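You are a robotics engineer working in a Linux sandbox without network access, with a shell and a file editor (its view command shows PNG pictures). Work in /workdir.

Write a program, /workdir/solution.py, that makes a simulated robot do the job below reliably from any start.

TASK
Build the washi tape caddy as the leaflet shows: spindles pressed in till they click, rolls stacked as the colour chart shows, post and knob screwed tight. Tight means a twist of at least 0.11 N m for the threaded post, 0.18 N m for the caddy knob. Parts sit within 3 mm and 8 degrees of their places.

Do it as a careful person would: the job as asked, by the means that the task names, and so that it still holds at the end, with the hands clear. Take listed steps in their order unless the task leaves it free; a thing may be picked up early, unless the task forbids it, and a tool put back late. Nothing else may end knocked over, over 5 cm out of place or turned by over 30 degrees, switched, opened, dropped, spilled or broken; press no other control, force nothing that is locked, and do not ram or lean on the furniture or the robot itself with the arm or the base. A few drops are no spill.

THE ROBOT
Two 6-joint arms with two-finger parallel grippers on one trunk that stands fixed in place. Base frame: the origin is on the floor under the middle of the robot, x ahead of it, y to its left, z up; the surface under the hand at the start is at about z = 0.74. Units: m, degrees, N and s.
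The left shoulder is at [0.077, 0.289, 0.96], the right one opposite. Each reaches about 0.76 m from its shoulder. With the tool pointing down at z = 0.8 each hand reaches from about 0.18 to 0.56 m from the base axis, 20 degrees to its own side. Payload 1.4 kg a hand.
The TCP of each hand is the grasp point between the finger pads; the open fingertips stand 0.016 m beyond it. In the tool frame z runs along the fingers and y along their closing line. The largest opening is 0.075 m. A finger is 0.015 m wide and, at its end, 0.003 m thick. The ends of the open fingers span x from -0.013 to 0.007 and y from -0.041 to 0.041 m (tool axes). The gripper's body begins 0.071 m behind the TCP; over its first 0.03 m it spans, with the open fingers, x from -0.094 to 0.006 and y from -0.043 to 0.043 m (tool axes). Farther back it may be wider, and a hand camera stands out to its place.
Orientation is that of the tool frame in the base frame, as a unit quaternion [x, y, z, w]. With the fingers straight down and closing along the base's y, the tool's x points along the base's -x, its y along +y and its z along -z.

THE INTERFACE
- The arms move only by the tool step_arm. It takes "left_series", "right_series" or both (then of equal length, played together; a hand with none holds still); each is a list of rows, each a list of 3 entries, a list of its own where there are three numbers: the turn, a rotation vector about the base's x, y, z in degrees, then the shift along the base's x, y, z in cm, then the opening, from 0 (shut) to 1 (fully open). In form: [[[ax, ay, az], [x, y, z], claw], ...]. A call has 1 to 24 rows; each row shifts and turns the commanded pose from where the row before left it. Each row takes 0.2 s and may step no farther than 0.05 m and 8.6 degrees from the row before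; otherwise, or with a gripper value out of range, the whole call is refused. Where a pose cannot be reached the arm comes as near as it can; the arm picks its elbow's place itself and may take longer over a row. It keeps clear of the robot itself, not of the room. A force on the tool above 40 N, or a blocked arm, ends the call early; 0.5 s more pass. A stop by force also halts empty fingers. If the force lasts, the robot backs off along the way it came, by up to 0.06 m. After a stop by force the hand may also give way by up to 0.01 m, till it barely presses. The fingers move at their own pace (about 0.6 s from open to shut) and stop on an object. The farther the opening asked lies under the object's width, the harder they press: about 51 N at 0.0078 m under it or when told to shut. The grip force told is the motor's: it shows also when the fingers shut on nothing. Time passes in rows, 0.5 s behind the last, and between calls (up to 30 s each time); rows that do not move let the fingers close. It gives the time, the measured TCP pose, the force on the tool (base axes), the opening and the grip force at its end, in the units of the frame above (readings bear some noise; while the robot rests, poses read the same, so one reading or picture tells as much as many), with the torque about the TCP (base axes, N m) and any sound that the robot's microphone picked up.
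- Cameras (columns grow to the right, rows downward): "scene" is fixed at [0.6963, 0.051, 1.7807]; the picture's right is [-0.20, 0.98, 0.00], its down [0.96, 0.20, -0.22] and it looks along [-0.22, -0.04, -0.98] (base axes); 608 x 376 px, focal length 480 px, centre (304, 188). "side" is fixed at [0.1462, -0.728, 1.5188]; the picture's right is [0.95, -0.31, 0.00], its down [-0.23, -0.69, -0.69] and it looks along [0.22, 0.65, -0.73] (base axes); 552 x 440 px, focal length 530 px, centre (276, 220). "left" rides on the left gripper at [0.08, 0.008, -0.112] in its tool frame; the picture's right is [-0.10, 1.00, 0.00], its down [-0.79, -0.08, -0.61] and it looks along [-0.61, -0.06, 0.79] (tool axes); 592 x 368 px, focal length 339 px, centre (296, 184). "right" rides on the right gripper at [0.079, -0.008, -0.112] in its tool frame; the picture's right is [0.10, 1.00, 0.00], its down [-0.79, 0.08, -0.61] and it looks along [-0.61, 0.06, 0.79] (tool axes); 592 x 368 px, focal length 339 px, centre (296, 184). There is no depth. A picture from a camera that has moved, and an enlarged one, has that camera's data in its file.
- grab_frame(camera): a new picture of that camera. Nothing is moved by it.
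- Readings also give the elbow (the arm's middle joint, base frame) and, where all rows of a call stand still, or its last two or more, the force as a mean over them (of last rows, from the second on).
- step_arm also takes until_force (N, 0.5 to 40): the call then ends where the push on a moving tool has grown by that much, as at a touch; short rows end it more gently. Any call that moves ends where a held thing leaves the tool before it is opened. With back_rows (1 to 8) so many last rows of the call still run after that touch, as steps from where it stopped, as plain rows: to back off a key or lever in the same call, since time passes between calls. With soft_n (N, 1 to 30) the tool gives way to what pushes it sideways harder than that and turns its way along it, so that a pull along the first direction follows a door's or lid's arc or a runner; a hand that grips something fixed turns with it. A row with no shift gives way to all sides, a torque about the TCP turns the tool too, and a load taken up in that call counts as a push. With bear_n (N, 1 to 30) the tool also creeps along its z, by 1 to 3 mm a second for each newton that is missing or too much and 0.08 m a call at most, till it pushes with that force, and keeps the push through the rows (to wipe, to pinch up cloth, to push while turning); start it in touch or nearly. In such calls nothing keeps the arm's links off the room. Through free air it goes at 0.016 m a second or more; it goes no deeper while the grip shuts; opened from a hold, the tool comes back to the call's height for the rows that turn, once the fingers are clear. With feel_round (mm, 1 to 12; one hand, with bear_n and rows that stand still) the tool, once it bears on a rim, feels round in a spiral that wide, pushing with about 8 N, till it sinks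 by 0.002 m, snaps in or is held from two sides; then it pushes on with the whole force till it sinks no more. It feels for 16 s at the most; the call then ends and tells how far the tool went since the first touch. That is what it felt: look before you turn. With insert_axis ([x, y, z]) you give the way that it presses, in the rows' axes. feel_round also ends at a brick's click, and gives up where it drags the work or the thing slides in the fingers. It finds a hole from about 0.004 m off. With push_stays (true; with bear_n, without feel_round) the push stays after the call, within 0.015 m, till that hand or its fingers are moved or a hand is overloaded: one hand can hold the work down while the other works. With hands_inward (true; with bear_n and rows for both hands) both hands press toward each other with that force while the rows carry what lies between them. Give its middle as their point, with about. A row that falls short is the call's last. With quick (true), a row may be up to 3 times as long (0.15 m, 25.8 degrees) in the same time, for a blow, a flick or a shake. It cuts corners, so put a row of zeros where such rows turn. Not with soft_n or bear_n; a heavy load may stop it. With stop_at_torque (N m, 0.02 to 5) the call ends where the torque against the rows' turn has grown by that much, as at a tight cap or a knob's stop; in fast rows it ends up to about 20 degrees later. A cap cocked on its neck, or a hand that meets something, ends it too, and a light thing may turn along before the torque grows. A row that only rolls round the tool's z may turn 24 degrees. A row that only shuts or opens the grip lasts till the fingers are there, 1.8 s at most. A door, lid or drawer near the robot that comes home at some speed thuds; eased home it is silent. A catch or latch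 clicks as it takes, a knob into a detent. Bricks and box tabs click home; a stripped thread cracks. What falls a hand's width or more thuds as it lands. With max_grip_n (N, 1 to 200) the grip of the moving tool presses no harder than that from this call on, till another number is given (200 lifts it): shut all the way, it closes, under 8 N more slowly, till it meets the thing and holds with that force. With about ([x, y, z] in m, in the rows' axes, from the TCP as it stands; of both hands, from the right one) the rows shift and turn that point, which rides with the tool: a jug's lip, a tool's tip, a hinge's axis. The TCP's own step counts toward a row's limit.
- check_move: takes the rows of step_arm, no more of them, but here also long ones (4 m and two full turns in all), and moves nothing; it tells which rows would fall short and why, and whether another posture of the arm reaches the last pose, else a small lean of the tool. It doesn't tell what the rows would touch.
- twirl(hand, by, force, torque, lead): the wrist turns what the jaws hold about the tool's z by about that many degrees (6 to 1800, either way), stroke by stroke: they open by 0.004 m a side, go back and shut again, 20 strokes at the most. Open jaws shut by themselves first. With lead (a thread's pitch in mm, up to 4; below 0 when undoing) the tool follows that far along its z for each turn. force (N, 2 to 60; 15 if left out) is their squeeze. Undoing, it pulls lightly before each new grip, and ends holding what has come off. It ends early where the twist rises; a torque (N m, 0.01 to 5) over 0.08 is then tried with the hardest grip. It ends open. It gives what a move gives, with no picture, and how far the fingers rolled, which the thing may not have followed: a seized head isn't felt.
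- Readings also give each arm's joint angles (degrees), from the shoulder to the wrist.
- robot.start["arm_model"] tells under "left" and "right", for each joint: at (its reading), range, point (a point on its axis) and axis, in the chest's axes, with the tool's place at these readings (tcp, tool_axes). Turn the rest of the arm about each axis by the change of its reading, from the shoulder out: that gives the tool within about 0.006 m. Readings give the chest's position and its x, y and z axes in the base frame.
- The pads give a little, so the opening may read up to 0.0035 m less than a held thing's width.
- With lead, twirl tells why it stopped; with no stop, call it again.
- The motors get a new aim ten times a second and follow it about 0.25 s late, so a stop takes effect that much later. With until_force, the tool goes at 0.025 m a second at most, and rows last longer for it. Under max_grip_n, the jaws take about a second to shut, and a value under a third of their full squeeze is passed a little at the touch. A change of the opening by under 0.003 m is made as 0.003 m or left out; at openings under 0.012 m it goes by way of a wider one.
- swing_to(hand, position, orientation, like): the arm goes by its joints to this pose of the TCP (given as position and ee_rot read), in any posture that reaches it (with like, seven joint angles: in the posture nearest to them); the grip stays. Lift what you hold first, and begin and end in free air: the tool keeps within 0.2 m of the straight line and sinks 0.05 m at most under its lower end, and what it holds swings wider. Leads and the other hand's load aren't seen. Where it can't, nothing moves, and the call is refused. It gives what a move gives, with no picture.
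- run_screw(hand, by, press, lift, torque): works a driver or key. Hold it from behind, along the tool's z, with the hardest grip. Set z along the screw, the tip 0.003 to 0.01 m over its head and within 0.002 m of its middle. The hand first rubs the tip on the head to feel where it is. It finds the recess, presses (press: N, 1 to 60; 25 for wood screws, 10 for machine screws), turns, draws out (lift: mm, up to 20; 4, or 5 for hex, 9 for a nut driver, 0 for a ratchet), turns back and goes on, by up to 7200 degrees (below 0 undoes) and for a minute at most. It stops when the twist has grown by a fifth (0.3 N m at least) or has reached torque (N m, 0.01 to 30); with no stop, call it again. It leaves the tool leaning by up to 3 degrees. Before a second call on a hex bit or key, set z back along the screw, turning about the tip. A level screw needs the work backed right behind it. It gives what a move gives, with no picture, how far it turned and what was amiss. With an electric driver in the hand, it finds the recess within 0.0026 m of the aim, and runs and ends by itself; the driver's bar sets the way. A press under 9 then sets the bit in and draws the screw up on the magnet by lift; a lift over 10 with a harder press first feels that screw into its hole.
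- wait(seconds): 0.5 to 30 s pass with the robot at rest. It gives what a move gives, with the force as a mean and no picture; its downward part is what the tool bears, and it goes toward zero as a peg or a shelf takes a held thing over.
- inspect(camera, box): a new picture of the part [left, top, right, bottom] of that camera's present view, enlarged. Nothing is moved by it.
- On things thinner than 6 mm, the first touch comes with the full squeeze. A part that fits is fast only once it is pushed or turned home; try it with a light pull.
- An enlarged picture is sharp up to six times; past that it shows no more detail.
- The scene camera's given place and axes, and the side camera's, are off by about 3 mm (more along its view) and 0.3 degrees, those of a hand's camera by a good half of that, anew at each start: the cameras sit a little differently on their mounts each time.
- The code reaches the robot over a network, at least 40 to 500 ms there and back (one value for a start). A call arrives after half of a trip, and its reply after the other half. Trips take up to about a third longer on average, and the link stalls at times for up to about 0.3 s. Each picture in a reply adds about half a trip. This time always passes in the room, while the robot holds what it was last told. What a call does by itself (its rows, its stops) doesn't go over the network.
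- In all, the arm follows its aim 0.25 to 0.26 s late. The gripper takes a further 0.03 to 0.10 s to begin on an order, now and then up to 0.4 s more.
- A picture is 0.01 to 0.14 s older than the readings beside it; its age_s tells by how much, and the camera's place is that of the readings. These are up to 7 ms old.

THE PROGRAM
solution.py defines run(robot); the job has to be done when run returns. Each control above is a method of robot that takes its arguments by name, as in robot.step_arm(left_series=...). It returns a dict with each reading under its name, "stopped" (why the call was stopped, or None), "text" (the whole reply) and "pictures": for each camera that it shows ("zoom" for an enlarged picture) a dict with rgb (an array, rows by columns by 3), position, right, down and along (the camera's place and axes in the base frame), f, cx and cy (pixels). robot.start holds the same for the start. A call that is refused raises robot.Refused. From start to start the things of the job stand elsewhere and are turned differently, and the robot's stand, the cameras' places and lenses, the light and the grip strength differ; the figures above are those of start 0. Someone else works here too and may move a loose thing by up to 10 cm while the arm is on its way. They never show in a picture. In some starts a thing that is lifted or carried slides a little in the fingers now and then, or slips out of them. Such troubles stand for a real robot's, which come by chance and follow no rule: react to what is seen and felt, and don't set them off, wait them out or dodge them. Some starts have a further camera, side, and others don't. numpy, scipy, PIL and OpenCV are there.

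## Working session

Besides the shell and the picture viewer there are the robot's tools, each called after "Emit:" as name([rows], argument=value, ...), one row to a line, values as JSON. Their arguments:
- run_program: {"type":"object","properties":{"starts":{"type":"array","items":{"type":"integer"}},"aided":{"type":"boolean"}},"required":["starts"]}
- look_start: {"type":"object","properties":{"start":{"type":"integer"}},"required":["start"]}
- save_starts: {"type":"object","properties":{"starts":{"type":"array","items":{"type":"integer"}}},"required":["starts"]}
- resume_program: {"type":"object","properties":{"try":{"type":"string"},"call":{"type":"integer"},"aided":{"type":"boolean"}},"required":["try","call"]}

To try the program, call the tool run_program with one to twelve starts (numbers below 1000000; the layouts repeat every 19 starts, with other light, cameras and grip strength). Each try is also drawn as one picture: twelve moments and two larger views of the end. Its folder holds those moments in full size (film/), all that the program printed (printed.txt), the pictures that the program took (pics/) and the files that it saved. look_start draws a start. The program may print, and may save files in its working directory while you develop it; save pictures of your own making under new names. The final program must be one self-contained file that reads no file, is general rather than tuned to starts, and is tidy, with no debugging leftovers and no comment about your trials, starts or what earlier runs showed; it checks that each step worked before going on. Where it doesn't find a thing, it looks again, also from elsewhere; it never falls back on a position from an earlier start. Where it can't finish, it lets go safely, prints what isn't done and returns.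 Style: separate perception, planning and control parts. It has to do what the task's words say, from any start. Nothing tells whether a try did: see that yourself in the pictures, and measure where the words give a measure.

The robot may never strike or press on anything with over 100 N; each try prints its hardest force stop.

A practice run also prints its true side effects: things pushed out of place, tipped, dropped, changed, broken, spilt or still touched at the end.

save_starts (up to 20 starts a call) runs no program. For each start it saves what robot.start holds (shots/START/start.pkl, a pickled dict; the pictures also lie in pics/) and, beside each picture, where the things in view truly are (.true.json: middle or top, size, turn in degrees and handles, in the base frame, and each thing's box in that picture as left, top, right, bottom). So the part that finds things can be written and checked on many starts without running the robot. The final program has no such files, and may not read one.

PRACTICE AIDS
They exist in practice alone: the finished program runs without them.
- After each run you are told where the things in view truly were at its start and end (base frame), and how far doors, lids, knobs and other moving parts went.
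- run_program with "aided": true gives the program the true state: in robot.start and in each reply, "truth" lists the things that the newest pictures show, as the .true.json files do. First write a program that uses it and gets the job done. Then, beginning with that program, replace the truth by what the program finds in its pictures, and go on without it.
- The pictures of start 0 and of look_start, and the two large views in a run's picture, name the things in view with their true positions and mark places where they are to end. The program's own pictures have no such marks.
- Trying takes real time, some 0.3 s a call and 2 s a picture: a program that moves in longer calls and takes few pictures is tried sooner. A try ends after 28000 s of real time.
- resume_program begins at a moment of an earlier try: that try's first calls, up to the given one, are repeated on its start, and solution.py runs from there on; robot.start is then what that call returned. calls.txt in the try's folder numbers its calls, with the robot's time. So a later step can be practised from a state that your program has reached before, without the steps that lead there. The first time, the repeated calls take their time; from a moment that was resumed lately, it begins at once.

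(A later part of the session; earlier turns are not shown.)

```bash
cd /workdir && cat src/30_fit.py
```

```text
# ======================================================================================
# PERCEPTION
# ======================================================================================

class View:
    """A picture with its camera's pose. The camera's axes are right, down and along."""

    HUE_STRESS = 2.5

    def __init__(self, picture, pose=None):
        self.rgb = np.asarray(picture["rgb"])
        self.focal = picture["f"]
        self.centre = np.array([picture["cx"], picture["cy"]])
        self.size = np.array(self.rgb.shape[1::-1])
        self.pose = self.told_pose(picture) if pose is None else pose

    @staticmethod
    def told_pose(picture):
        u, _, v = np.linalg.svd(np.column_stack([picture[k] for k in ("right", "down", "along")]))
        return frame(picture["position"], u @ v)

    @property
    def eye(self):
        return self.pose[:3, 3]

    def local(self, points):
        return (np.asarray(points) - self.eye) @ self.pose[:3, :3]

    def project(self, points):
        local = self.local(points)
        return self.centre + self.focal * local[..., :2] / np.maximum(local[..., 2:], 1e-3)

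    def shows(self, points, border=3):
        pixels = self.project(points)
        inside = ((pixels > border) & (pixels < self.size - border)).all(-1)
        return inside & (self.local(points)[..., 2] > 0.02)

    def slop(self, place):
        """By how much this view may differ from another camera's about a place: most of all in distance."""
        sight = np.r_[0, 0, 0, place - self.eye]
        return spread(0.15, 0.15) + 0.015 ** 2 * np.outer(sight, sight)

    def onto_level(self, points, height):
        """Where the lines of sight through the points meet a level plane."""
        sight = points - self.eye
        return self.eye + sight * (height - self.eye[2]) / np.minimum(sight[..., 2:], -1e-6)

    def tones(self, pixels, blur):
        """The picture at these pixels in logarithms, so that an edge counts the same in light and shade.

        Hue is stressed over brightness: pale wood differs from the mat mostly in hue.
        """
        flat = pixels.reshape(-1, 2)
        low = np.clip(flat.min(0) - 3 * blur - 2, 0, self.size - 2).astype(int)
        high = np.clip(flat.max(0) + 3 * blur + 2, low + 2, self.size).astype(int)
        cut = self.rgb[low[1]:high[1], low[0]:high[0]].astype(np.float32)
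        logs = np.log(sample(cv2.GaussianBlur(cut, (0, 0), blur), pixels - low) + 25)
        return cv2.transform(logs, self.HUE_STRESS * np.eye(3) + (1 - self.HUE_STRESS) / 3)

    def colours(self, points):
        return sample(self.rgb, self.project(points)[None])[0].astype(float)


def sample(image, pixels):
    pixels = (pixels - 0.5).astype(np.float32)
    return cv2.remap(image, pixels[..., 0], pixels[..., 1], cv2.INTER_LINEAR,
                     borderMode=cv2.BORDER_REPLICATE)


def visible_edges(parts, eye, blockers=()):
    """The edge rows of the parts in the world, without those that something hides."""
    found = []
    for part in parts:
        rows = part.shape.edges(apply(inverse(part.pose), eye))
        rows[:, :9] = (rows[:, :9].reshape(-1, 3) @ part.pose[:3, :3].T).reshape(-1, 9)
        rows[:, :3] += part.pose[:3, 3]
        found.append(rows)
    rows = np.concatenate(found)
    for blocker in (*parts, *blockers):
        rows = rows[~blocker.hides(rows[:, :3], eye)]
    return rows


def picture_normals(view, rows):
    """Each edge point's pixel, and the direction across the edge to its outer side."""
    pixels = view.project(rows[:, :3])
    along = unit(view.project(rows[:, :3] + 1e-4 * rows[:, 3:6]) - pixels)
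    normals = np.c_[along[:, 1], -along[:, 0]]
    outward = view.project(rows[:, :3] + 1e-4 * rows[:, 6:9]) - pixels
    return pixels, normals * np.where((normals * outward).sum(1) < 0, -1, 1)[:, None]


class EdgeSearch:
    """Looks across each expected edge of one view for the edges that are really there."""

    STEPS = 12
    CLEAR_CONTRAST = 0.12

    def __init__(self, view, rows, reach):
        self.view, self.points = view, rows[:, :3]
        pixels, self.normals = picture_normals(view, rows)
        self.scale = view.focal / view.local(self.points)[:, 2]
        self.span = max(reach * float(np.median(self.scale)), 2.5)
        step = self.span / self.STEPS
        blur = max(0.7 * step, 0.8)
        gap = max(int(round(blur / step)), 1)
        offsets = np.arange(-self.STEPS - gap - 1, self.STEPS + gap + 2) * step
        lines = pixels[:, None] + offsets[None, :, None] * self.normals[:, None]
        sideways = 1.5 * blur * np.c_[-self.normals[:, 1], self.normals[:, 0]][:, None]
        before, centre, after = np.split(view.tones(np.concatenate([lines - sideways, lines, lines + sideways]), blur), 3)
        profile = (before + centre + after) / 3
        change = (profile[:, 2 * gap:] - profile[:, :-2 * gap]) * blur / (gap * step)
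        strength = np.linalg.norm(change, axis=2)
        strength *= np.where(change.sum(2) * rows[:, 9:] < 0, 0.3, 1)
        askew = np.linalg.norm(after - before, axis=2)[:, gap + 1:-gap - 1] / 1.5
        low, mid, high = strength[:, :-2], strength[:, 1:-1], strength[:, 2:]
        peak = (mid > low) & (mid >= high)
        fraction = np.where(peak, (high - low) / np.maximum(2 * (2 * mid - low - high), 1e-9), 0)
        self.offsets = offsets[gap + 1:-gap - 1] + fraction * step
        clear = mid ** 2 / (mid ** 2 + self.CLEAR_CONTRAST ** 2 + 2 * askew ** 2)
        self.merits = peak * clear * np.sqrt(mid / (mid.max(1, keepdims=True) + 1e-9))
        self.pixels = pixels

    def match(self, motion, softness):
        """For the points after a motion: how far each is from its best edge, and that edge's merit."""
        points = apply(motion, self.points)
        moved = ((self.view.project(points) - self.pixels) * self.normals).sum(1)
        misses = self.offsets - moved[:, None]
        width = max(softness * self.span, 0.7)
        merits = self.merits / (1 + (misses / width) ** 2) ** 2
        best = np.arange(len(points)), merits.argmax(1)
        return points, misses[best] / self.scale, merits[best]

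    def slopes(self, points, pivot):
        """How each point moves across its edge, per turn about the pivot and per shift."""
        local = self.view.local(points)
        inward = -(self.normals * local[:, :2]).sum(1) / local[:, 2]
        across = np.c_[self.normals, inward] @ self.view.pose[:3, :3].T
        return np.c_[np.cross(points - pivot, across), across]


class Fit:
    """The motion that lays some parts onto their edges in the views, and how well it does."""

    def __init__(self, motion, pivot, covariance, support, seen):
        self.motion, self.pivot, self.covariance = motion, pivot, covariance
        self.support, self.seen = support, seen

    @property
    def merit(self):
        """For choosing between fits: how far the support is from being chance."""
        return (self.support - EdgeMap.CHANCE) * np.sqrt(self.seen)


def spread(turns, shifts, axes=None):
    """A covariance of turns (degrees) and shifts (MM), about and along the columns of axes."""
    sigma = np.r_[np.broadcast_to(turns, 3) * DEG, np.broadcast_to(shifts, 3) * MM]
    axes = np.kron(np.eye(2), np.eye(3) if axes is None else axes)
    return axes @ np.diag(sigma ** 2) @ axes.T


def fit_edges(parts, views, pivot, doubt, reach, blockers=(), start=None):
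    """Moves the parts together till their edges lie on those of the pictures.

    doubt is the covariance of that motion beforehand, reach how far off an edge may be.
    """
    weight, step = np.linalg.inv(doubt), np.zeros(6) if start is None else np.array(start, float)
    normal, support, seen = weight, 0.0, 0
    reaches = [reach]
    while reaches[-1] > 0.9 * MM:
        reaches.append(reaches[-1] / 2)
    for reach in reaches:
        motion = twist(step, pivot)
        placed = [part.at(motion @ part.pose) for part in parts]
        searches, sights = [], {}
        for view in views:
            key = view.eye.tobytes()
            if key not in sights:
                sights[key] = visible_edges(placed, view.eye, blockers)
            rows = sights[key][view.shows(sights[key][:, :3])]
            if len(rows) > 4:
                searches.append(EdgeSearch(view, rows, reach))
        if not searches:
            return Fit(motion, pivot, doubt, 0.0, 0)
        origin, seen = inverse(motion), sum(len(search.points) for search in searches)
        for softness in (0.6, 0.45, 0.3, 0.3):
            normal, pull, support = weight.copy(), -weight @ step, 0.0
            for search in searches:
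                points, misses, merits = search.match(twist(step, pivot) @ origin, softness)
                slopes = search.slopes(points, pivot + step[3:])
                noise = (0.08 * MM) ** 2 + (0.35 / search.scale) ** 2 + (0.12 * reach) ** 2
                weights = merits / noise * min(1, 60 / seen)
                insight = slopes.T @ (slopes * weights[:, None])
                trust = np.linalg.inv(np.eye(6) + insight @ search.view.slop(pivot)) if len(sights) > 1 else np.eye(6)
                normal += trust @ insight
                pull += trust @ slopes.T @ (weights * misses)
                support += np.minimum(2 * merits, 1).sum() / seen
            step = step + np.linalg.solve(normal, pull)
    return Fit(twist(step, pivot), pivot + step[3:], np.linalg.inv(normal), support, seen)


def edge_field(tones, faint):
    """Each pixel's edge as a complex number: near 1 in size if clear, its angle twice the normal's."""
    slope = cv2.Sobel(tones, cv2.CV_32F, 0, 1) / 8 + 1j * cv2.Sobel(tones, cv2.CV_32F, 1, 0) / 8
    return ((slope ** 2).sum(2) / ((abs(slope) ** 2).sum(2) + faint ** 2)).astype(np.complex64)


def thinned(rows, count):
    return rows[np.linspace(0, len(rows) - 1, min(len(rows), count)).astype(int)]


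class EdgeMap:
    """The edges of one view at a coarse grain, for trying very many poses of some parts."""

    CHANCE = 0.15

    def __init__(self, view, place, grain, blockers):
        """What the blockers hide of things as far away as place is left out."""
        depth = view.local(place)[2]
        self.view, self.stride = view, max(grain * view.focal / depth, 1.0)
        spots = np.stack(np.meshgrid(*(np.arange(self.stride / 2, side, self.stride) for side in view.size)), -1)
        coarse = spots[::2, ::2]
        points = apply(view.pose, depth * np.dstack([(coarse - view.centre) / view.focal, np.ones(coarse.shape[:2])]))
        hidden = np.zeros(coarse.shape[:2], bool)
        for blocker in blockers:
            hidden |= blocker.hides(points.reshape(-1, 3), view.eye).reshape(hidden.shape)
        shown = ~np.kron(hidden, np.ones((2, 2), bool))[:len(spots), :spots.shape[1]]
        self.shown = np.pad(shown, 1)
        self.field = np.pad(edge_field(view.tones(spots, 1.1 * self.stride), 0.04) * shown, 1)

    def scores(self, parts, motions):
        """For each of some small motions of the parts, how many of their edge points meet an edge."""
        rows = thinned(visible_edges(parts, self.view.eye), 300)
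        _, normals = picture_normals(self.view, rows)
        moves = (inverse(self.view.pose) @ motions).astype(np.float32)
        local = moves[:, :3, :3] @ rows[:, :3].T.astype(np.float32) + moves[:, :3, 3:]
        pixels = self.view.focal * local[:, :2] / np.maximum(local[:, 2:], 1e-3) + self.view.centre[:, None]
        column, row = (np.clip(pixels[:, k] / self.stride + 1, 0, self.field.shape[1 - k] - 1).astype(int) for k in (0, 1))
        weights = ((normals[:, 1] - 1j * normals[:, 0]) ** 2).astype(np.complex64)
        return (self.field[row, column] @ weights).real - self.CHANCE * self.shown[row, column].sum(1)


def shifts_within(reach, step, *axes):
    """A grid of shifts along some axes, as motions."""
    counts = np.arange(-round(reach / step), round(reach / step) + 1)
    shifts = np.array(list(itertools.product(counts * step, repeat=len(axes)))) @ np.array(axes)
    motions = np.tile(np.eye(4), (len(shifts), 1, 1))
    motions[:, :3, 3] = shifts
    return motions[np.linalg.norm(shifts, axis=1) < reach + step / 2]


def turns_within(reach, step, axis, pivot):
    """Turns about one axis through a pivot, as motions."""
    counts = np.arange(-round(reach / step), round(reach / step) + 1)
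    return [twist(np.r_[axis * count * step, 0, 0, 0], pivot) for count in counts]


def seek_edges(parts, views, pivot, doubt, grain, blockers, shifts, turns=(np.eye(4),)):
    """Like fit_edges, for parts that may be off by any of the turns and then any of the shifts."""
    maps = [EdgeMap(view, pivot, grain, blockers) for view in views]
    scores = np.array([sum(edges.scores([part.at(motion @ part.pose) for part in parts], shifts) for edges in maps)
                       for motion in turns])
    marks = bounds(parts, 0.0)
    places = np.array([shifts[:, :3, :3] @ apply(motion, marks).T + shifts[:, :3, 3:] for motion in turns])
    fits, least = [], scores.max() - 0.4 * abs(scores.max())
    while len(fits) < 3 and scores.max() >= least:
        best = np.unravel_index(scores.argmax(), scores.shape)
        scores[np.linalg.norm(places - places[best], axis=2).max(-1) < 3.5 * grain] = -np.inf
        motion = shifts[best[1]] @ turns[best[0]]
        fit = fit_edges([part.at(motion @ part.pose) for part in parts], views, apply(motion, pivot), doubt,
                        2 * grain, blockers)
        fit.motion = fit.motion @ motion
        fits.append(fit)
    return max(fits, key=lambda fit: fit.merit)
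```

```bash
cd /workdir && ls runs | tail -12 && for s in 5 0; do echo == $s; grep -v "follow\|anchor" runs/013_start$s/notes.txt | sed 's/ sd=\[[^]]*\]//' | head -60 | cut -c1-230; done
```

```text
012_start2
012_start3
012_start4
012_start5
012_start6
012_start7
012_start8
013_start0
013_start3
013_start4
013_start5
013_start7
== 5
[8] parts 22 {'back': ['black', 'brown', 'grey', 'white'], 'left': ['red', 'orange', 'yellow', 'pink'], 'right': ['purple', 'blue', 'teal', 'green']}
[25] calibration 7 [ 0.74  0.45 -0.58 -1.98 -2.09  0.49] 22
[42] calibration 7 [ 0.23  0.79  0.2   2.23 -0.27 -1.63] 22
[42] CKPT 0 cpu 25.61
[42] STEP post 114.7
[47] pick post right 0.3407 sup=0.80/188 d=[-0.33  0.12  0.    0.99  2.27 -1.39]
[49] shut 0.0187 50.1 [0.   0.11 0.08 0.6  0.57 0.08]
[51] place 0.0891 lean 25
[54]   held sup=0.47/247 d=[-0.99  0.56 -0.01 -0.73 -0.57  1.2 ]
[54] align [  0.95  -0.57   0.17   2.33   3.69 -16.9 ]
[57]   held sup=0.46/245 d=[ 0.22 -0.19 -0.   -0.1  -0.09  0.07]
[60]   held sup=0.50/242 d=[-0.23 -0.09  0.   -0.67 -0.62  0.35]
[60] peck 0 before [-0.07 -0.15 -0.24 -0.4  -1.72 -1.02] after [-0.2   0.09  0.13 -0.3  -0.07 -5.73] aside [0. 0.] [3.5, 3.6, 0.9]
[60] stroke 140
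[62]   seated sup=0.50/199 d=[ 0.01 -0.02 -0.    0.01 -0.06 -0.42] [ 0.03 -0.06  4.33]
[64] turned -135 [-0.34 -0.06  1.04 -0.63 -0.42 -2.93] 0.0187 0.0187 [-4.9, -7.1, 5.0] [-0.24, -0.06, 0.1]
[66]   seated sup=0.55/199 d=[-0.06  0.11  0.    0.21  0.01 -0.91] [ 0.13 -0.03  3.84]
[68] turned -135.3 [-0.3  -0.22  0.69 -1.03 -0.66 -2.63] 0.0187 0.0187 [-5.0, -9.0, 6.2] [-0.15, 0.08, 0.12]
[70]   seated sup=0.55/199 d=[ 0.02  0.03  0.   -0.11 -0.09 -1.35] [-0.13 -0.08  3.4 ]
[72] turned -135.3 [-0.32 -0.33  0.7  -0.59 -0.64 -2.64] 0.0187 0.0187 [5.5, 3.6, 7.1] [-0.38, 0.4, 0.02]
[74]   seated sup=0.56/199 d=[ 0.06 -0.17  0.   -0.18 -0.12 -1.68] [-0.05 -0.08  3.07]
[76] turned -135.2 [-0.53 -0.63  0.81  0.42 -1.38 -2.84] 0.0187 0.0187 [-2.9, -7.2, 5.2] [-0.35, 0.21, 0.05]
[78]   seated sup=0.57/199 d=[ 0.1  -0.13  0.   -0.17 -0.1  -2.13] [-0.08 -0.02  2.62]
[80] turned -135.1 [-0.49 -0.43  0.8  -0.58 -0.88 -3.3 ] 0.0187 0.0187 [-2.8, -6.8, 5.2] [-0.15, 0.32, 0.06]
[82]   seated sup=0.58/199 d=[ 0.04 -0.11  0.   -0.23 -0.14 -2.56] [-0.16 -0.11  2.19]
[84] turned -135.3 [-0.67 -0.55  0.41  0.4  -0.75 -2.79] 0.0187 0.0187 [-3.3, -8.6, 5.7] [-0.11, -0.02, 0.09]
[86]   seated sup=0.62/199 d=[ 0.01 -0.12  0.   -0.21 -0.15 -2.94] [-0.12 -0.15  1.81]
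[88] turned -135.6 [-0.53 -0.48  0.31 -1.12 -1.54 -3.26] 0.0187 0.0187 [-3.2, -8.5, 3.7] [-0.09, 0.28, 0.06]
[90]   seated sup=0.59/199 d=[ 0.08 -0.17  0.   -0.2  -0.14 -3.28] [-0.08 -0.08  1.47]
[92] turned -135.5 [-0.67 -0.33  0.53 -1.04 -1.27 -1.57] 0.0187 0.0187 [-4.7, -8.4, 5.6] [-0.14, 0.01, 0.06]
[94]   seated sup=0.58/199 d=[-0.03 -0.13  0.   -0.22 -0.15 -3.69] [-0.13 -0.18  1.06]
[96] turned -135.8 [-0.84 -1.04  0.07  1.03 -1.96 -1.11] 0.0187 0.0187 [-3.1, -8.7, 5.0] [-0.06, -0.03, 0.08]
[98]   seated sup=0.61/199 d=[ 0.02 -0.15  0.   -0.18 -0.11 -4.01] [-0.08 -0.09  0.74]
[100] turned -135.7 [-0.6  -0.29  0.17 -1.42 -1.45 -2.46] 0.0187 0.0187 [-3.9, -8.8, 3.6] [0.0, 0.23, 0.09]
[102]   seated sup=0.59/199 d=[ 0.06 -0.1   0.   -0.19 -0.08 -4.41] [-0.12 -0.03  0.34]
   [104] stopped in row 12 (right hand): the torque grew by the amount asked; the commanded pose is now the measured one ['stopped in row 12 (right hand): the torque grew by the amount asked; the commanded pose is now the measured
[104] turned -80.03 [-0.2  -0.48 -0.2  -1.13 -0.2   0.65] 0.0185 0.0185 [0.5, 0.1, 0.8] [0.05, 0.05, -0.06]
[106]   seated sup=0.55/199 d=[-0.1   0.1  -0.    0.19 -0.02 -4.54] [ 0.12 -0.09  0.21]
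   [108] stopped in row 3 (right hand): the torque grew by the amount asked; the commanded pose is now the measured one ['stopped in row 3 (right hand): the torque grew by the amount asked; the commanded pose is now the measured o
[108] turned -1.091 [ 0.2  -1.24 -1.05  0.26  0.02 -3.58] 0.0187 0.0187 [-8.5, -7.6, 0.9] [0.0, 0.12, 0.06]
[110]   seated sup=0.57/199 d=[ 0.11 -0.15  0.   -0.1  -0.06 -4.18] [0.   0.02 0.57]
[113]   seated sup=0.58/392 d=[ 0.03 -0.04  0.    0.14  0.01 -4.49] [0.17 0.03 0.26]
[113] CKPT 1 cpu 37.01
[113] STEP back spindle 293.1
[116] pick spindle left 0.1648 sup=0.75/158 d=[-0.08 -0.42 -0.    0.46  2.35  1.01]
[118] shut 0.0218 50.2 [ 0.17 -0.35  0.38  0.21 -0.41  0.52]
[120] place 0.009055 lean 15
[123]   held sup=0.78/170 d=[ 0.05 -0.1  -0.   -0.29 -0.06 -0.41]
[123] align [ -0.24  -0.18  -0.83   2.17  -0.47 -15.23]
[126]   held sup=0.75/180 d=[ 0.19  0.4   0.    0.24 -0.09 -0.24]
[129]   held sup=0.72/166 d=[ 0.19 -0.25  0.   -0.01 -0.02  0.1 ]
[129] peck 0 before [-0.3  -0.08 -0.26 -1.2   0.31 -1.43] after [ 0.14  0.06 -0.06 -1.31  0.76 -0.39] aside [0. 0.] [-0.2, -1.2, 9.5]
[132]   held sup=0.76/143 d=[-0.04 -0.2   0.   -0.04  0.04 -0.01]
[132] peck 1 before [-0.14 -0.06  0.06  1.31 -0.76  3.89] after [ 0.04 -0.36 -0.34  0.2   0.14 -7.21] aside [-0.  0.] [-0.2, -0.4, 1.8]
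[133] press 10 [ 0.02  0.23 -0.   -0.99  0.42 -1.15] [2.0, -2.2, 13.4] [0.01, -0.03, 0.05]
   [134] None ['heard: snap']
[134] press 15 [-0.11  0.01 -0.02 -1.38  0.41 -2.61] [2.4, -2.2, 17.7] [0.19, 0.05, 0.03]
[135] eased [-0.01 -0.11  0.   -0.08 -0.07 -0.41] [2.3, -0.7, 2.5]
[139]   seated sup=0.72/221 d=[ 0.06 -0.12 -0.    0.15  0.12 -5.  ] [ 0.22  0.16 -0.  ]
[139] CKPT 2 cpu 43.47
== 0
[11] parts 22 {'back': ['black', 'brown', 'grey', 'white'], 'left': ['red', 'orange', 'yellow', 'pink'], 'right': ['purple', 'blue', 'teal', 'green']}
[27] calibration 7 [-0.82  0.79 -1.26  6.66  1.39 -0.81] 22
[43] calibration 7 [-0.26  0.78  0.31 -1.79 -0.39  5.72] 22
[43] CKPT 0 cpu 29.96
[43] STEP post 99.2
[48] pick post right 0.43 sup=0.85/160 d=[ 0.12  0.11 -0.    3.4  -2.16 -0.21]
[50] shut 0.0186 42.8 [-0.11 -0.13  0.05  1.07  0.92 -0.25]
[52] place 0.07061 lean 35
[55]   held sup=0.67/247 d=[-0.44  0.81  0.   -1.49 -0.84  0.89]
[55] align [  0.41  -1.36   0.12   5.46   3.19 -15.71]
[58]   held sup=0.54/246 d=[-0.17  0.21 -0.   -0.01  0.   -0.1 ]
[61]   held sup=0.58/245 d=[-0.25  0.17 -0.   -0.03  0.13 -0.09]
[61] peck 0 before [ 0.32 -0.17 -0.07 -0.66  0.07 -1.15] after [-0.46  0.57 -0.03 -0.09 -0.24 -5.77] aside [0. 0.] [1.7, 1.0, 1.3]
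[61] stroke 144
[63]   seated sup=0.70/198 d=[ 0.04 -0.06 -0.   -0.02 -0.07 -0.19] [ 0.02 -0.04  4.56]
[65] turned -138.9 [-0.38  0.61  0.63 -1.17 -1.   -1.84] 0.0189 0.0186 [-5.4, -5.5, 6.8] [-0.13, 0.12, 0.03]
[67]   seated sup=0.66/198 d=[ 0.06 -0.03  0.   -0.1  -0.07 -0.92] [-0.07 -0.03  3.83]
[69] turned -139.1 [-0.94  0.28  0.38 -0.47 -4.09 -1.88] 0.0186 0.0186 [-2.9, -5.6, 7.8] [-0.03, 0.17, 0.0]
[71]   seated sup=0.65/198 d=[ 0.13 -0.17 -0.   -0.06 -0.04 -1.28] [0.06 0.05 3.47]
[73] turned -139.7 [-0.79  0.79 -0.26 -0.75 -3.59 -4.02] 0.0186 0.0186 [3.6, -1.0, 10.9] [0.08, 0.19, 0.0]
[75]   seated sup=0.59/199 d=[ 0.04 -0.11  0.   -0.04 -0.06 -1.67] [ 0.04 -0.03  3.08]
[77] turned -139.4 [-1.08  0.13 -0.15  1.14 -4.87 -0.67] 0.0189 0.0186 [8.1, 1.5, 8.2] [-0.01, 0.29, -0.01]
[79]   seated sup=0.69/199 d=[ 0.06 -0.12 -0.   -0.08 -0.08 -1.95] [ 0.01 -0.04  2.8 ]
[81] turned -139.5 [-0.76  1.05 -0.05 -1.2  -3.71 -4.28] 0.0186 0.0186 [-6.8, -9.1, 3.7] [-0.1, -0.15, 0.04]
[83]   seated sup=0.72/199 d=[ 0.16 -0.12 -0.   -0.09 -0.04 -2.26] [-0.    0.08  2.49]
[85] turned -139.6 [ 0.11  1.77  0.11 -4.66 -1.14 -4.76] 0.0186 0.0189 [6.9, 6.0, 3.4] [-0.35, 0.12, 0.06]
[87]   seated sup=0.67/199 d=[ 0.08  0.   -0.   -0.04 -0.06 -2.75] [-0.05 -0.    2.  ]
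[89] turned -139.1 [ -0.8    3.53   0.2   -9.79  -5.13 -15.29] 0.0189 0.0189 [5.1, 1.6, 0.5] [-0.22, 0.01, 0.04]
[91]   seated sup=0.67/199 d=[ 0.14 -0.09 -0.   -0.04 -0.02 -3.04] [0.02 0.08 1.71]
[91] MISHAP the right arm is too short
[91] STEP post 216.2
[103]   seated sup=0.70/398 d=[ 0.    0.03  0.    0.    0.05 -3.06] [-0.02  0.05  1.69]
[105] pick post right 0.5691 sup=0.80/139 d=[ 0.06 -0.33 -0.    4.27  2.94  0.53]
[107] shut 0.0189 44.4 [-0.24  0.06 -0.39  0.11 -0.17 -0.32]
[107] stroke 144
[109]   seated sup=0.62/200 d=[ 0.02 -0.12  0.   -0.18 -0.1  -3.18] [-0.09 -0.08  1.57]
[111] turned -139.6 [ 0.05  0.96  0.08 -1.63 -2.54 -4.93] 0.0191 0.0189 [-2.7, -4.0, 11.0] [0.02, 0.01, 0.06]
[113]   seated sup=0.72/200 d=[ 0.02 -0.12  0.   -0.06 -0.1  -3.52] [ 0.02 -0.08  1.23]
[115] turned -140.6 [-0.12  1.93 -0.6  -4.84 -3.28 -7.63] 0.0191 0.0189 [-2.9, -4.1, 9.2] [0.02, -0.16, 0.05]
[117]   seated sup=0.67/200 d=[-0.01 -0.04  0.    0.01 -0.09 -3.97] [ 0.04 -0.1   0.78]
[119] turned -139.7 [ 0.76  1.63 -0.11 -1.66  1.32 -6.12] 0.0189 0.0189 [-4.9, -6.0, 9.9] [0.18, 0.05, 0.03]
[121]   seated sup=0.72/200 d=[ 0.01  0.06 -0.    0.01 -0.06 -4.32] [-0.03 -0.05  0.43]
   [123] stopped in row 10 (right hand): the torque grew by the amount asked; the commanded pose is now the measured one ['stopped in row 10 (right hand): the torque grew by the amount asked; the commanded pose is now the measured
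[123] turned -63.36 [ 0.33 -0.64  0.64 -0.47  1.75 -1.12] 0.0189 0.0189 [-6.5, -2.9, 0.6] [0.12, -0.09, -0.01]
[125]   seated sup=0.68/183 d=[ 0.1  -0.17 -0.    0.01 -0.06 -4.49] [0.13 0.01 0.26]
[125] MISHAP the right arm is too short
[125] STEP post 307.6
[125] MISHAP the right arm is too short
[125] STEP post 307.6
[125] MISHAP the right arm is too short
[125] STEP post 307.6
[125] MISHAP the right arm is too short
[125] STEP post 307.6
```

```bash
cd /workdir && cat mock.py && cat tmp/seeklib.py tmp/dumpseek.py tmp/calls.py tmp/pics.py replay.py
```

```text
"""kinematic mock: perception is stubbed, catches exceptions and planning failures"""
from replay import *
import time,traceback
from scipy.spatial.transform import Rotation as Ro
def mock(i,extra,verbose=False):
    G=program(*extra); frame,MM=G['frame'],.001
    st=pickle.load(open(f'/workdir/shots/{i}/start.pkl','rb')); M=pickle.load(open('/workdir/tmp/maps.pkl','rb'))[i]
    class Ref(Exception): pass
    class R:
        replay=True; Refused=Ref; start=st
        def __init__(s):
            s.p={h:frame(st[h+'_position'],Ro.from_quat(st[h+'_ee_rot']).as_matrix()) for h in G['HANDS']}; s.w=dict(left=.075,right=.075); s.t=0; s.pics=0; s.n=0; s.turned=0; s.calls=0
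        def reply(s,stopped=None,text=''):
            r=dict(st,stopped=stopped,text=text,pictures={},time=round(s.t,1),heard='snap' if s.n%3==0 else None); s.n+=1
            for h,p in s.p.items(): r.update({h+'_position':p[:3,3].tolist(),h+'_ee_rot':Ro.from_matrix(p[:3,:3]).as_quat().tolist(),h+'_grip_width':s.w[h],h+'_wrist_force':[0,0,0],h+'_mean force':[0,0,0]})
            return r
        def step_arm(s,**a):
            stopped=None; n=0; s.calls+=1
            for h in G['HANDS']:
                rows=a.get(h+'_series')
                if rows is None: continue
                assert 1<=len(rows)<=24; n=len(rows)
                for t,d,c in rows:
                    assert np.linalg.norm(t)<=8.6 and np.linalg.norm(d)<=5 and 0<=c<=1,(t,d,c)
                    s.p[h]=G['stepped'](s.p[h],np.r_[np.radians(t),np.array(d)/100]); w=c*.075
                    L=G['Linkage']([.06,.3 if h=='left' else -.3,.96]); sl=L.slack(L.joints(s.p[h]))
                    if sl<-.01: print('  out of range',h,np.degrees(L.joints(s.p[h])).round(),round(float(sl),3),[f.name for f in traceback.extract_stack() if 'src' in f.filename][-6:-2],[l for l in G['LOG'].getvalue().split('\n') if 'STEP' in l][-1:])
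                    if c==0: w=G['CUR'][0]
                    if abs(w-s.w[h])>.002: s.t+=.4
                    s.w[h]=w
                    if 'stop_at_torque' in a:
                        s.turned+=abs(t[2])
                        if s.turned>1500: stopped='the torque grew'; break
            s.t+=.2*n+.8; return s.reply(stopped,'')
        def grab_frame(s,camera): s.pics+=1; p=st['pictures'][camera]; return dict(s.reply(),pictures={camera:p,'zoom':p})
        def inspect(s,camera,box):
            p=st['pictures'][camera]; assert box[0]>=0 and box[1]>=0 and box[2]<=p['rgb'].shape[1] and box[3]<=p['rgb'].shape[0],box
            return s.grab_frame(camera)
    r=R(); G['CUR']=[0]; W=G['Workbench']; H=G['Handling']
    G['fit_edges']=lambda parts,views,pivot,doubt,reach,blockers=(),start=None: G['Fit'](np.eye(4),pivot,doubt,.9,100)
    G['seek_edges']=lambda parts,views,pivot,doubt,*a: G['Fit'](np.eye(4),pivot,doubt,.9,100)
    def run(self,wanted):
        if not self.scene.parts:
            self.scene.parts=[G['Part'](G['SHAPES'][n],p,c) for n,p,c in M]
            if not self.scene.all(G['POST']): self.scene.parts.append(G['Part'](G['POST'],G['shifted'](frame(self.scene.the(G['BASE']).pose[:3,3]),[.07,-.135,-.0175])))
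    G['Search'].run=run; W.calibrate=lambda s,a:[]; W.search_closely=lambda s,w:None
    G['read_chart']=lambda *a:{'back':['black','brown','grey','white'],'left':['red','orange','yellow','pink'],'right':['purple','blue','teal','green']}
    pick=H.grasp
    def p2(s,part,T,*a): G['CUR'][0]=G['GRASPS'][part.shape].width-.001; r.turned=0; return pick(s,part,T,*a)
    H.grasp=p2; W.see_seated=lambda s,part,step,views:0.
    route=G['Planner'].route
    def r2(s,hand,start,goal,balls,obs):
        J=route(s,hand,start,goal,balls,obs); c=s.calibrations[hand]; g=G['room'](G['placed'](c.linkage.tool(J),balls),obs)
        if g.min()<min(g[0],g[-1],.012)-.001: print('  tight route',hand,np.round([g[0],g.min(),g[-1]],3))
        return J
    G['Planner'].route=r2
    t=time.time(); G['run'](r); L=G['LOG'].getvalue().split('\n')
    print(i,'sim',round(r.t),'pics',r.pics,'calls',r.calls,[l for l in L if 'MISHAP' in l][:3],sum('STEP' in l for l in L),'relays',sum('set down' in l for l in L),flush=True)
    if verbose: print('\n'.join(l[:100] for l in L if any(k in l for k in ('STEP','pick','place','stroke','set down'))))
if __name__=='__main__':
    for i in sys.argv[2:]: mock(int(i),sys.argv[1].split(','),len(sys.argv)==3)
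import sys; sys.path.insert(0,'/workdir')
from devlib import *
SH2={s.name:s for s in (MAT,CHART,BASE,RACK,PLATE,ROLL,POST,SPINDLE,KNOB,BENCH,LEAFLET)}
UN=np.r_[[DEG]*3,[MM]*3]
def unp(b):
    if b[0]=='G': return Gripper(b[1],b[2])
    if b[0]=='C': return Part(Cluster(b[1]),b[2])
    return Part(SH2[b[1]],b[2],b[3])
def unv(v): return View(dict(rgb=cv2.imdecode(v[0],1),f=v[1],cx=v[2][0],cy=v[2][1]),v[3])
def cases(name):
    for c in pickle.load(open(f'/workdir/tmp/seek_{name}.pkl','rb')):
        yield dict(c,parts=[unp(p) for p in c['parts']],views=[unv(v) for v in c['views']],blockers=[unp(b) for b in c['blockers']],name=name)
def crop(view,parts,blockers,label='',r=.06,n=380,extra=()):
    c=parts[0].middle; s=n/2/(r*view.focal/view.local(c)[2]); u=view.project(c)
    M=np.array([[s,0,n/2-s*u[0]+(s-1)/2],[0,s,n/2-s*u[1]+(s-1)/2]]); im=cv2.warpAffine(view.rgb,M,(n,n),flags=cv2.INTER_CUBIC)
    w=View(dict(rgb=im,f=view.focal*s,cx=n/2-s*(u[0]-view.centre[0]),cy=n/2-s*(u[1]-view.centre[1])),view.pose); im=im.copy()
    for ps,col in ((parts,(0,255,255)),(extra,(255,0,255))):
        if len(ps):
            rows=visible_edges(ps,w.eye,blockers); rows=rows[w.shows(rows[:,:3])&view.shows(rows[:,:3])]
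            for p in w.project(rows[:,:3]): cv2.circle(im,(int(p[0]),int(p[1])),1,col,-1)
    cv2.putText(im,label,(4,16),0,.5,(255,0,0),2); return im
def sheet(ims,cols=4):
    while len(ims)%cols: ims.append(ims[0]*0)
    cv2.imwrite('/workdir/tmp/o.png',np.vstack([np.hstack(ims[k:k+cols]) for k in range(0,len(ims),cols)])[...,::-1])
"""replays a run and saves every see_held / see_seated / anchor / follow situation"""
import sys; sys.path.insert(0,'/workdir')
from replay import *
import copy
def program_of(folder):
    G={'__name__':'solution'}; exec(compile(open(folder+'/solution.py').read(),'solution','exec'),G); return G
def pack(G,b):
    if isinstance(b,G['Gripper']): return ('G',b.pose.copy(),b.opening)
    if isinstance(b.shape,G['Cluster']): return ('C',np.c_[b.shape.centres[:,0],b.shape.radii],b.pose.copy())
    return ('P',b.shape.name,b.pose.copy(),b.colour)
def packv(v): return (cv2.imencode('.png',np.ascontiguousarray(v.rgb))[1],v.focal,v.centre,v.pose.copy())
if __name__=='__main__':
  for folder in sys.argv[1:]:
    G=program_of(folder); out=[]; inner=G['seek_edges']
    def se(parts,views,pivot,doubt,grain,blockers,shifts,turns=(np.eye(4),),*a,**k):
        f=inner(parts,views,pivot,doubt,grain,blockers,shifts,turns,*a,**k); fr=sys._getframe(1); who=fr.f_code.co_name
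        if who in ('see_held','see_seated'):
            arm=fr.f_locals.get('arm')
            out.append(dict(n=G['REC'].n,who=who,parts=[pack(G,p) for p in parts],views=[packv(v) for v in views],pivot=pivot,doubt=doubt,grain=grain,blockers=[pack(G,b) for b in blockers],shifts=shifts,turns=turns,fit=(f.motion,f.support,f.seen),tool=arm.pose if arm else None))
        return f
    G['seek_edges']=se; G['which']=lambda r:-1
    play(G,folder); pickle.dump(out,open('tmp/seek_'+folder.split('/')[-1]+'.pkl','wb')); print(folder,len(out))
import sys; sys.path.insert(0,'/workdir')
from replay import *
from scipy.spatial.transform import Rotation as Ro
np.set_printoptions(precision=1,suppress=True,linewidth=200)
G=program(); log=pickle.load(open(sys.argv[1]+'/record.pkl','rb')); a,b=int(sys.argv[2]),int(sys.argv[3])
rd=lambda r,h: G['frame'](r[h+'_position'],Ro.from_quat(r[h+'_ee_rot']).as_matrix())
cmd={h:rd(log[0][2],h) for h in G['HANDS']}
for k,(name,arg,r) in enumerate(log):
    if name!='step_arm': continue
    for h in G['HANDS']:
        rows=arg.get(h+'_series')
        if not rows: continue
        for t,d,c in rows: cmd[h]=G['stepped'](cmd[h],np.r_[np.radians(t),np.array(d)/100])
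        if r['stopped']: cmd[h]=rd(r,h)
        L=G['Linkage']([.06,.3 if h=='left' else -.3,.96])
        if a<=k<=b: print(k,h[0],len(rows),'pos',np.array(r[h+'_position'])*1000,'q',np.degrees(L.joints(rd(r,h))),'cmd-q',np.degrees(L.joints(cmd[h])-L.joints(rd(r,h))),'cmd-p',(cmd[h][:3,3]-rd(r,h)[:3,3])*1000,'F',r[h+'_wrist_force'],'w',r[h+'_grip_width'],(r['stopped'] or '')[:30],[l for l in r['text'].split('\n') if 'reach' in l or 'short' in l])
import sys; sys.path.insert(0,'/workdir')
from replay import *
log=pickle.load(open(sys.argv[1]+'/record.pkl','rb')); ims=[]
for k in map(int,sys.argv[2:]):
    r=unpack(log[k][2]); im=list(r['pictures'].values())[0]['rgb'].copy(); cv2.putText(im,f'{k} {log[k][1]["camera"]}',(4,18),0,.6,(255,0,0),2); ims.append(cv2.resize(im,(592,368)))
while len(ims)%2: ims.append(ims[0]*0)
cv2.imwrite('tmp/o.png',np.vstack([np.hstack(ims[k:k+2]) for k in range(0,len(ims),2)])[...,::-1])
"""usage: from replay import *; G=program('x_1.py'); play(G,'runs/009_start0')"""
import os; os.environ['OMP_NUM_THREADS']='1'; os.environ['OPENBLAS_NUM_THREADS']='1'
import glob,pickle,cv2,numpy as np,sys
from mont import mont
def unpack(r): return dict(r,pictures={k:dict(p,rgb=cv2.imdecode(p['rgb'],1)) for k,p in r['pictures'].items()})
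class End(BaseException): pass
class Replay:
    replay=True; Refused=type('Refused',(Exception,),{})
    def __init__(s,folder,skip=0,stop=10**9): s.log=pickle.load(open(folder+'/record.pkl','rb')); s.k=skip; s.stop=stop; s.start=unpack(s.log[0][2])
    def __getattr__(s,name):
        def f(**a):
            s.k+=1
            if s.k>=min(len(s.log),s.stop): raise End('end of record')
            if s.log[s.k][0]!=name and {name,s.log[s.k][0]}!={'inspect','grab_frame'}: raise End(f'diverged at {s.k}: {name} vs {s.log[s.k][0]}')
            r=unpack(s.log[s.k][2])
            if r['pictures']: p=list(r['pictures'].values())[0]; r['pictures']={'zoom':p,a['camera']:p}
            return r
        return f
def program(*extra):
    G={'__name__':'solution'}
    for f in sorted(glob.glob('/workdir/src/[0-9]*.py'))+['/workdir/x_dev.py',*extra]: exec(compile(open(f).read(),f,'exec'),G)
    return G
def watch(G):
    """records every edge fit as (call, view copy, parts after, blockers, fit)"""
    fits=[]; inner=G['fit_edges']
    def fe(parts,views,pivot,doubt,reach,blockers=(),start=None):
        f=inner(parts,views,pivot,doubt,reach,blockers,start); import copy
        fits.append((G['REC'].n,[copy.copy(v) for v in views],[p.at(f.motion@p.pose) for p in parts],[copy.copy(b) for b in blockers],f)); return f
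    G['fit_edges']=fe; return fits
def overlay(G,item,k=0):
    n,views,parts,blockers,f=item; v=views[k]; im=v.rgb.copy(); rows=G['visible_edges'](parts,v.eye,blockers); rows=rows[v.shows(rows[:,:3])]
    for u in v.project(rows[:,:3]): cv2.circle(im,(int(u[0]),int(u[1])),1,(0,255,255),-1)
    cv2.putText(im,f'{n} {parts[0].name} {f.support:.2f}',(4,16),0,.55,(255,0,0),2); return im
def play(G,folder,**k):
    try: G['run'](Replay(folder,**k))
    except End as e: print(e)
```

```bash
cd /workdir && python tmp/calls.py runs/013_start0 76 92 | cut -c1-260; echo; grep -v "anchor" runs/013_start4/notes.txt | sed 's/ sd=\[[^]]*\]//' | sed -n 12,60p | cut -c1-200
```

```text
76 r 5 pos [548.4 -64.4 822.9] q [ 19.69  63.7   44.68  61.46  33.94 -76.14] cmd-q [ 0.    1.68 -1.49  1.91 -2.21 -0.79] cmd-p [ -2.02  -7.51 -10.83] F [5.3, 1.5, 9.4] w 0.0189  []
77 r 19 pos [538.1 -61.8 822.7] q [ 32.89  69.35  33.45  70.8  -34.42  70.63] cmd-q [ 0.26  0.27  1.07 -0.58  3.51  0.37] cmd-p [ -8.24   9.43 -10.53] F [8.1, 1.5, 8.2] w 0.0186  []
78 r 23 pos [552.1 -62.9 823.8] q [ 19.62  65.13  41.76  62.89  34.26 -76.76] cmd-q [ 0.07 -0.46  0.9  -0.37  0.05 -0.25] cmd-p [-1.38  0.32  0.01] F [-11.4, -2.2, 0.4] w 0.0317  []
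80 r 5 pos [550.  -64.1 822. ] q [ 19.66  65.28  41.76  63.33  33.98 -76.41] cmd-q [ 0.    0.52  0.62  0.46 -2.24 -0.55] cmd-p [-2.68 -7.76 -9.94] F [4.7, 0.8, 9.6] w 0.0186  []
81 r 19 pos [536.7 -60.6 819.2] q [ 32.85  70.56  31.65  71.97 -33.65  70.57] cmd-q [ 0.25 -0.46  1.92 -1.32  2.73  0.37] cmd-p [-5.91  8.27 -7.05] F [-6.8, -9.1, 3.7] w 0.0186  []
82 r 23 pos [551.3 -62.9 822.8] q [ 19.69  64.67  42.88  62.11  34.12 -76.58] cmd-q [-0.03  0.42 -1.03  0.82  0.2  -0.47] cmd-p [0.35 0.36 1.01] F [9.9, 3.1, -0.5] w 0.0317  []
84 r 5 pos [550.  -61.1 822.3] q [ 19.98  66.42  39.39  64.8   33.88 -76.34] cmd-q [ 0.07 -0.03  1.82 -0.69 -2.21 -0.16] cmd-p [ -2.4   -6.89 -10.29] F [-8.4, -2.9, 5.7] w 0.0186  []
85 r 19 pos [533.5 -54.2 818.8] q [ 33.27  71.8   29.01  73.78 -32.56  71.05] cmd-q [ 0.16  0.18  0.81 -1.05  1.61  0.28] cmd-p [-2.4   5.75 -6.64] F [6.9, 6.0, 3.4] w 0.0189  []
86 r 23 pos [552.7 -59.  825.1] q [ 20.    66.36  39.05  64.36  34.18 -76.21] cmd-q [ 0.05 -0.67  1.64 -1.12  0.06 -0.37] cmd-p [-0.76  0.37 -1.27] F [-4.3, -0.9, 0.9] w 0.0317  []
88 r 5 pos [550.9 -54.2 822.2] q [ 20.69  67.02  38.29  64.42  33.62 -75.13] cmd-q [-0.1   0.72  0.31  0.65 -2.04 -0.75] cmd-p [ -2.09  -8.16 -10.27] F [3.3, -0.4, 8.8] w 0.0189  []
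89 r 19 pos [529.7 -52.5 808.6] q [ 33.6   78.19  18.39  80.12 -32.39  71.32] cmd-q [ 0.27 -1.09  1.13 -1.93  1.39  0.54] cmd-p [2.61 9.67 3.56] F [5.1, 1.6, 0.5] w 0.0189  []
90 r 23 pos [553.6 -52.9 826.7] q [ 20.71  66.86  37.69  64.42  33.66 -75.3 ] cmd-q [-0.12  0.16  0.39 -0.26  0.48 -0.65] cmd-p [-0.46 -0.07 -2.83] F [2.0, 0.5, 1.8] w 0.0317  []
92 r 8 pos [ 558.8 -101.   864.1] q [ 15.61  63.29  35.97  72.61  34.23 -81.24] cmd-q [ 0.02 -0.11  0.63 -0.37  0.42 -0.1 ] cmd-p [-1.03  1.15 -1.51] F [0.3, 1.4, 0.2] w 0.0317  []

[63]   follow sup=0.73/233 d=[ 0.01  0.01  0.19 -0.02  0.11 -0.03]
[64]   held sup=0.49/250 d=[ 0.18 -0.01 -0.   -0.07  0.06 -0.11]
[66]   follow sup=0.77/221 d=[ 0.   -0.01 -0.37  0.2  -0.11 -0.  ]
[67]   held sup=0.46/251 d=[-0.6   0.63 -0.   -0.15  0.17 -0.11]
[67] peck 0 before [-0.18 -0.1   0.13 -0.94 -1.03 -0.58] after [-0.59  1.05 -0.21 -0.48 -0.04 -5.92] aside [0. 0.] [-0.9, -0.9, 3.0]
[67] stroke 152
[69]   follow sup=0.78/221 d=[ 0.01  0.01  0.11 -0.27  0.55 -0.03]
[69]   seated sup=0.49/199 d=[ 0.11 -0.21 -0.    0.21 -0.   -0.64] [0.36 0.07 4.11]
[71] turned -147.9 [-0.1  -0.36  0.08  2.61 -1.4  -1.19] 0.0187 0.0187 [-4.6, -5.4, 7.7] [-0.04, 0.08, 0.08]
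[73]   follow sup=0.76/223 d=[ 0.01  0.01  0.41 -0.6   2.8  -0.03]
[73]   seated sup=0.53/199 d=[ 0.05 -0.06 -0.    0.29  0.08 -1.1 ] [0.33 0.12 3.65]
[75] turned -147.9 [-0.33 -0.33  0.04  2.22 -0.93 -1.08] 0.0187 0.0187 [-6.3, -6.8, 8.8] [0.08, -0.32, 0.04]
[77]   follow sup=0.74/221 d=[ 0.01  0.01  0.   -0.45  0.73 -0.04]
[77]   seated sup=0.52/199 d=[ 0.01  0.02  0.    0.31  0.08 -1.56] [0.3  0.08 3.19]
[79] turned -147.9 [-0.   -1.3  -0.03  6.42 -0.54  3.02] 0.0187 0.0187 [-2.8, -5.5, 13.5] [0.0, 0.15, 0.11]
[81]   follow sup=0.74/220 d=[ 0.01  0.01 -3.05  0.82  0.57 -0.04]
[81]   seated sup=0.56/199 d=[ 0.07 -0.18  0.   -0.25 -0.18 -2.03] [-0.12 -0.13  2.72]
[83] turned -147.7 [ 0.83 -2.61 -0.1  10.31  4.05  9.41] 0.0187 0.0187 [-1.3, -1.9, 19.5] [-0.19, 0.3, 0.13]
[85]   follow sup=0.79/223 d=[-0.01 -0.    1.44  3.1   3.3   0.02]
[85]   seated sup=0.54/199 d=[ 0.11 -0.2   0.   -0.23 -0.15 -2.16] [-0.09 -0.07  2.59]
[87] turned -148 [ 1.37 -2.95 -0.21 11.21  6.77  9.66] 0.0187 0.0187 [-2.6, -2.2, 20.0] [-0.09, 0.17, 0.1]
[89]   follow sup=0.18/233 d=[  0.     0.   -32.3   11.6    6.07  -0.  ]
[90] MISHAP the fingers did not close on the post
[90] STEP post 217
[97]   follow sup=0.70/236 d=[ -0.     0.   -18.56  21.98   7.03  -0.01]
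[103]   seated sup=0.68/352 d=[ 0.03 -0.01 -0.    0.2  -0.02 -2.29] [0.21 0.   2.46]
[105] pick post left 0.3033 sup=0.71/192 d=[ 0.39  0.42  0.    4.9  -2.69 -0.85]
[108] shut 0.0187 42.7 [ 0.28 -0.15  0.4  -0.37 -0.02 -1.01]
[108] stroke 148
[110]   follow sup=0.91/217 d=[ 0.01  0.   -0.02 -0.89  0.88  0.02]
[110]   seated sup=0.68/117 d=[-0.22 -0.27  0.    0.09 -0.11 -2.27] [ 0.28 -0.27  2.48]
[112] turned -145 [ 1.03  0.58 -0.38 -2.39  3.07 -2.92] 0.0187 0.0187 [-7.1, 0.9, 6.5] [-0.01, -0.52, 0.05]
[114]   follow sup=0.91/218 d=[ 0.01  0.   -1.75  0.06  2.2   0.02]
[114]   seated sup=0.69/117 d=[-0.18 -0.33  0.    0.06 -0.09 -2.65] [ 0.3  -0.22  2.1 ]
[116] turned -144.6 [ 0.78  0.32 -0.47 -2.01  2.57 -2.78] 0.019 0.0187 [-9.8, 2.7, 5.7] [-0.08, -0.51, 0.0]
[118]   follow sup=0.92/216 d=[ 0.01  0.   -0.7   0.52  0.39  0.  ]
[118]   seated sup=0.65/118 d=[-0.2  -0.25  0.    0.02 -0.07 -3.03] [ 0.2  -0.21  1.72]
[120] turned -145.1 [ 0.1   0.18 -0.59 -2.37  0.99 -1.24] 0.0187 0.0187 [-9.9, 0.7, 7.1] [0.07, -0.54, 0.07]
[122]   follow sup=0.93/216 d=[ 0.01  0.   -0.37  0.98 -0.27  0.  ]
[122]   seated sup=0.66/113 d=[-0.13 -0.19  0.    0.13 -0.09 -3.47] [ 0.27 -0.18  1.28]
[124] turned -145 [ 0.53  0.4  -0.57 -2.82  1.09 -0.77] 0.019 0.0187 [-2.6, 0.0, 9.9] [0.08, -0.6, 0.07]
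[126]   follow sup=0.92/216 d=[ 0.01  0.   -0.18  1.06 -0.37  0.01]
[126]   seated sup=0.64/116 d=[-0.19 -0.21  0.    0.01 -0.05 -3.75] [ 0.16 -0.18  1.  ]
[128] turned -145.4 [ 0.36  0.21 -0.69 -3.05  1.76 -1.33] 0.0187 0.0187 [2.0, -2.2, 9.9] [0.02, -0.66, 0.06]
[130]   follow sup=0.92/217 d=[ 0.01  0.   -1.56  0.99  1.5   0.01]
[130]   seated sup=0.70/117 d=[-0.19 -0.2   0.    0.13 -0.08 -4.14] [ 0.27 -0.22  0.61]
   [132] stopped in row 13 (left hand): the torque grew by the amount asked; the commanded pose is now the measured one ['stopped in row 13 (left hand): the torque grew by the amount asked; the comman
[132] turned -89.26 [-0.25  0.01 -0.91  0.03 -0.19 -1.03] 0.019 0.0187 [3.9, -0.8, 3.4] [0.03, -0.04, -0.15]
[134]   follow sup=0.93/213 d=[ 0.01  0.01 -0.19  0.88 -1.07  0.  ]
```

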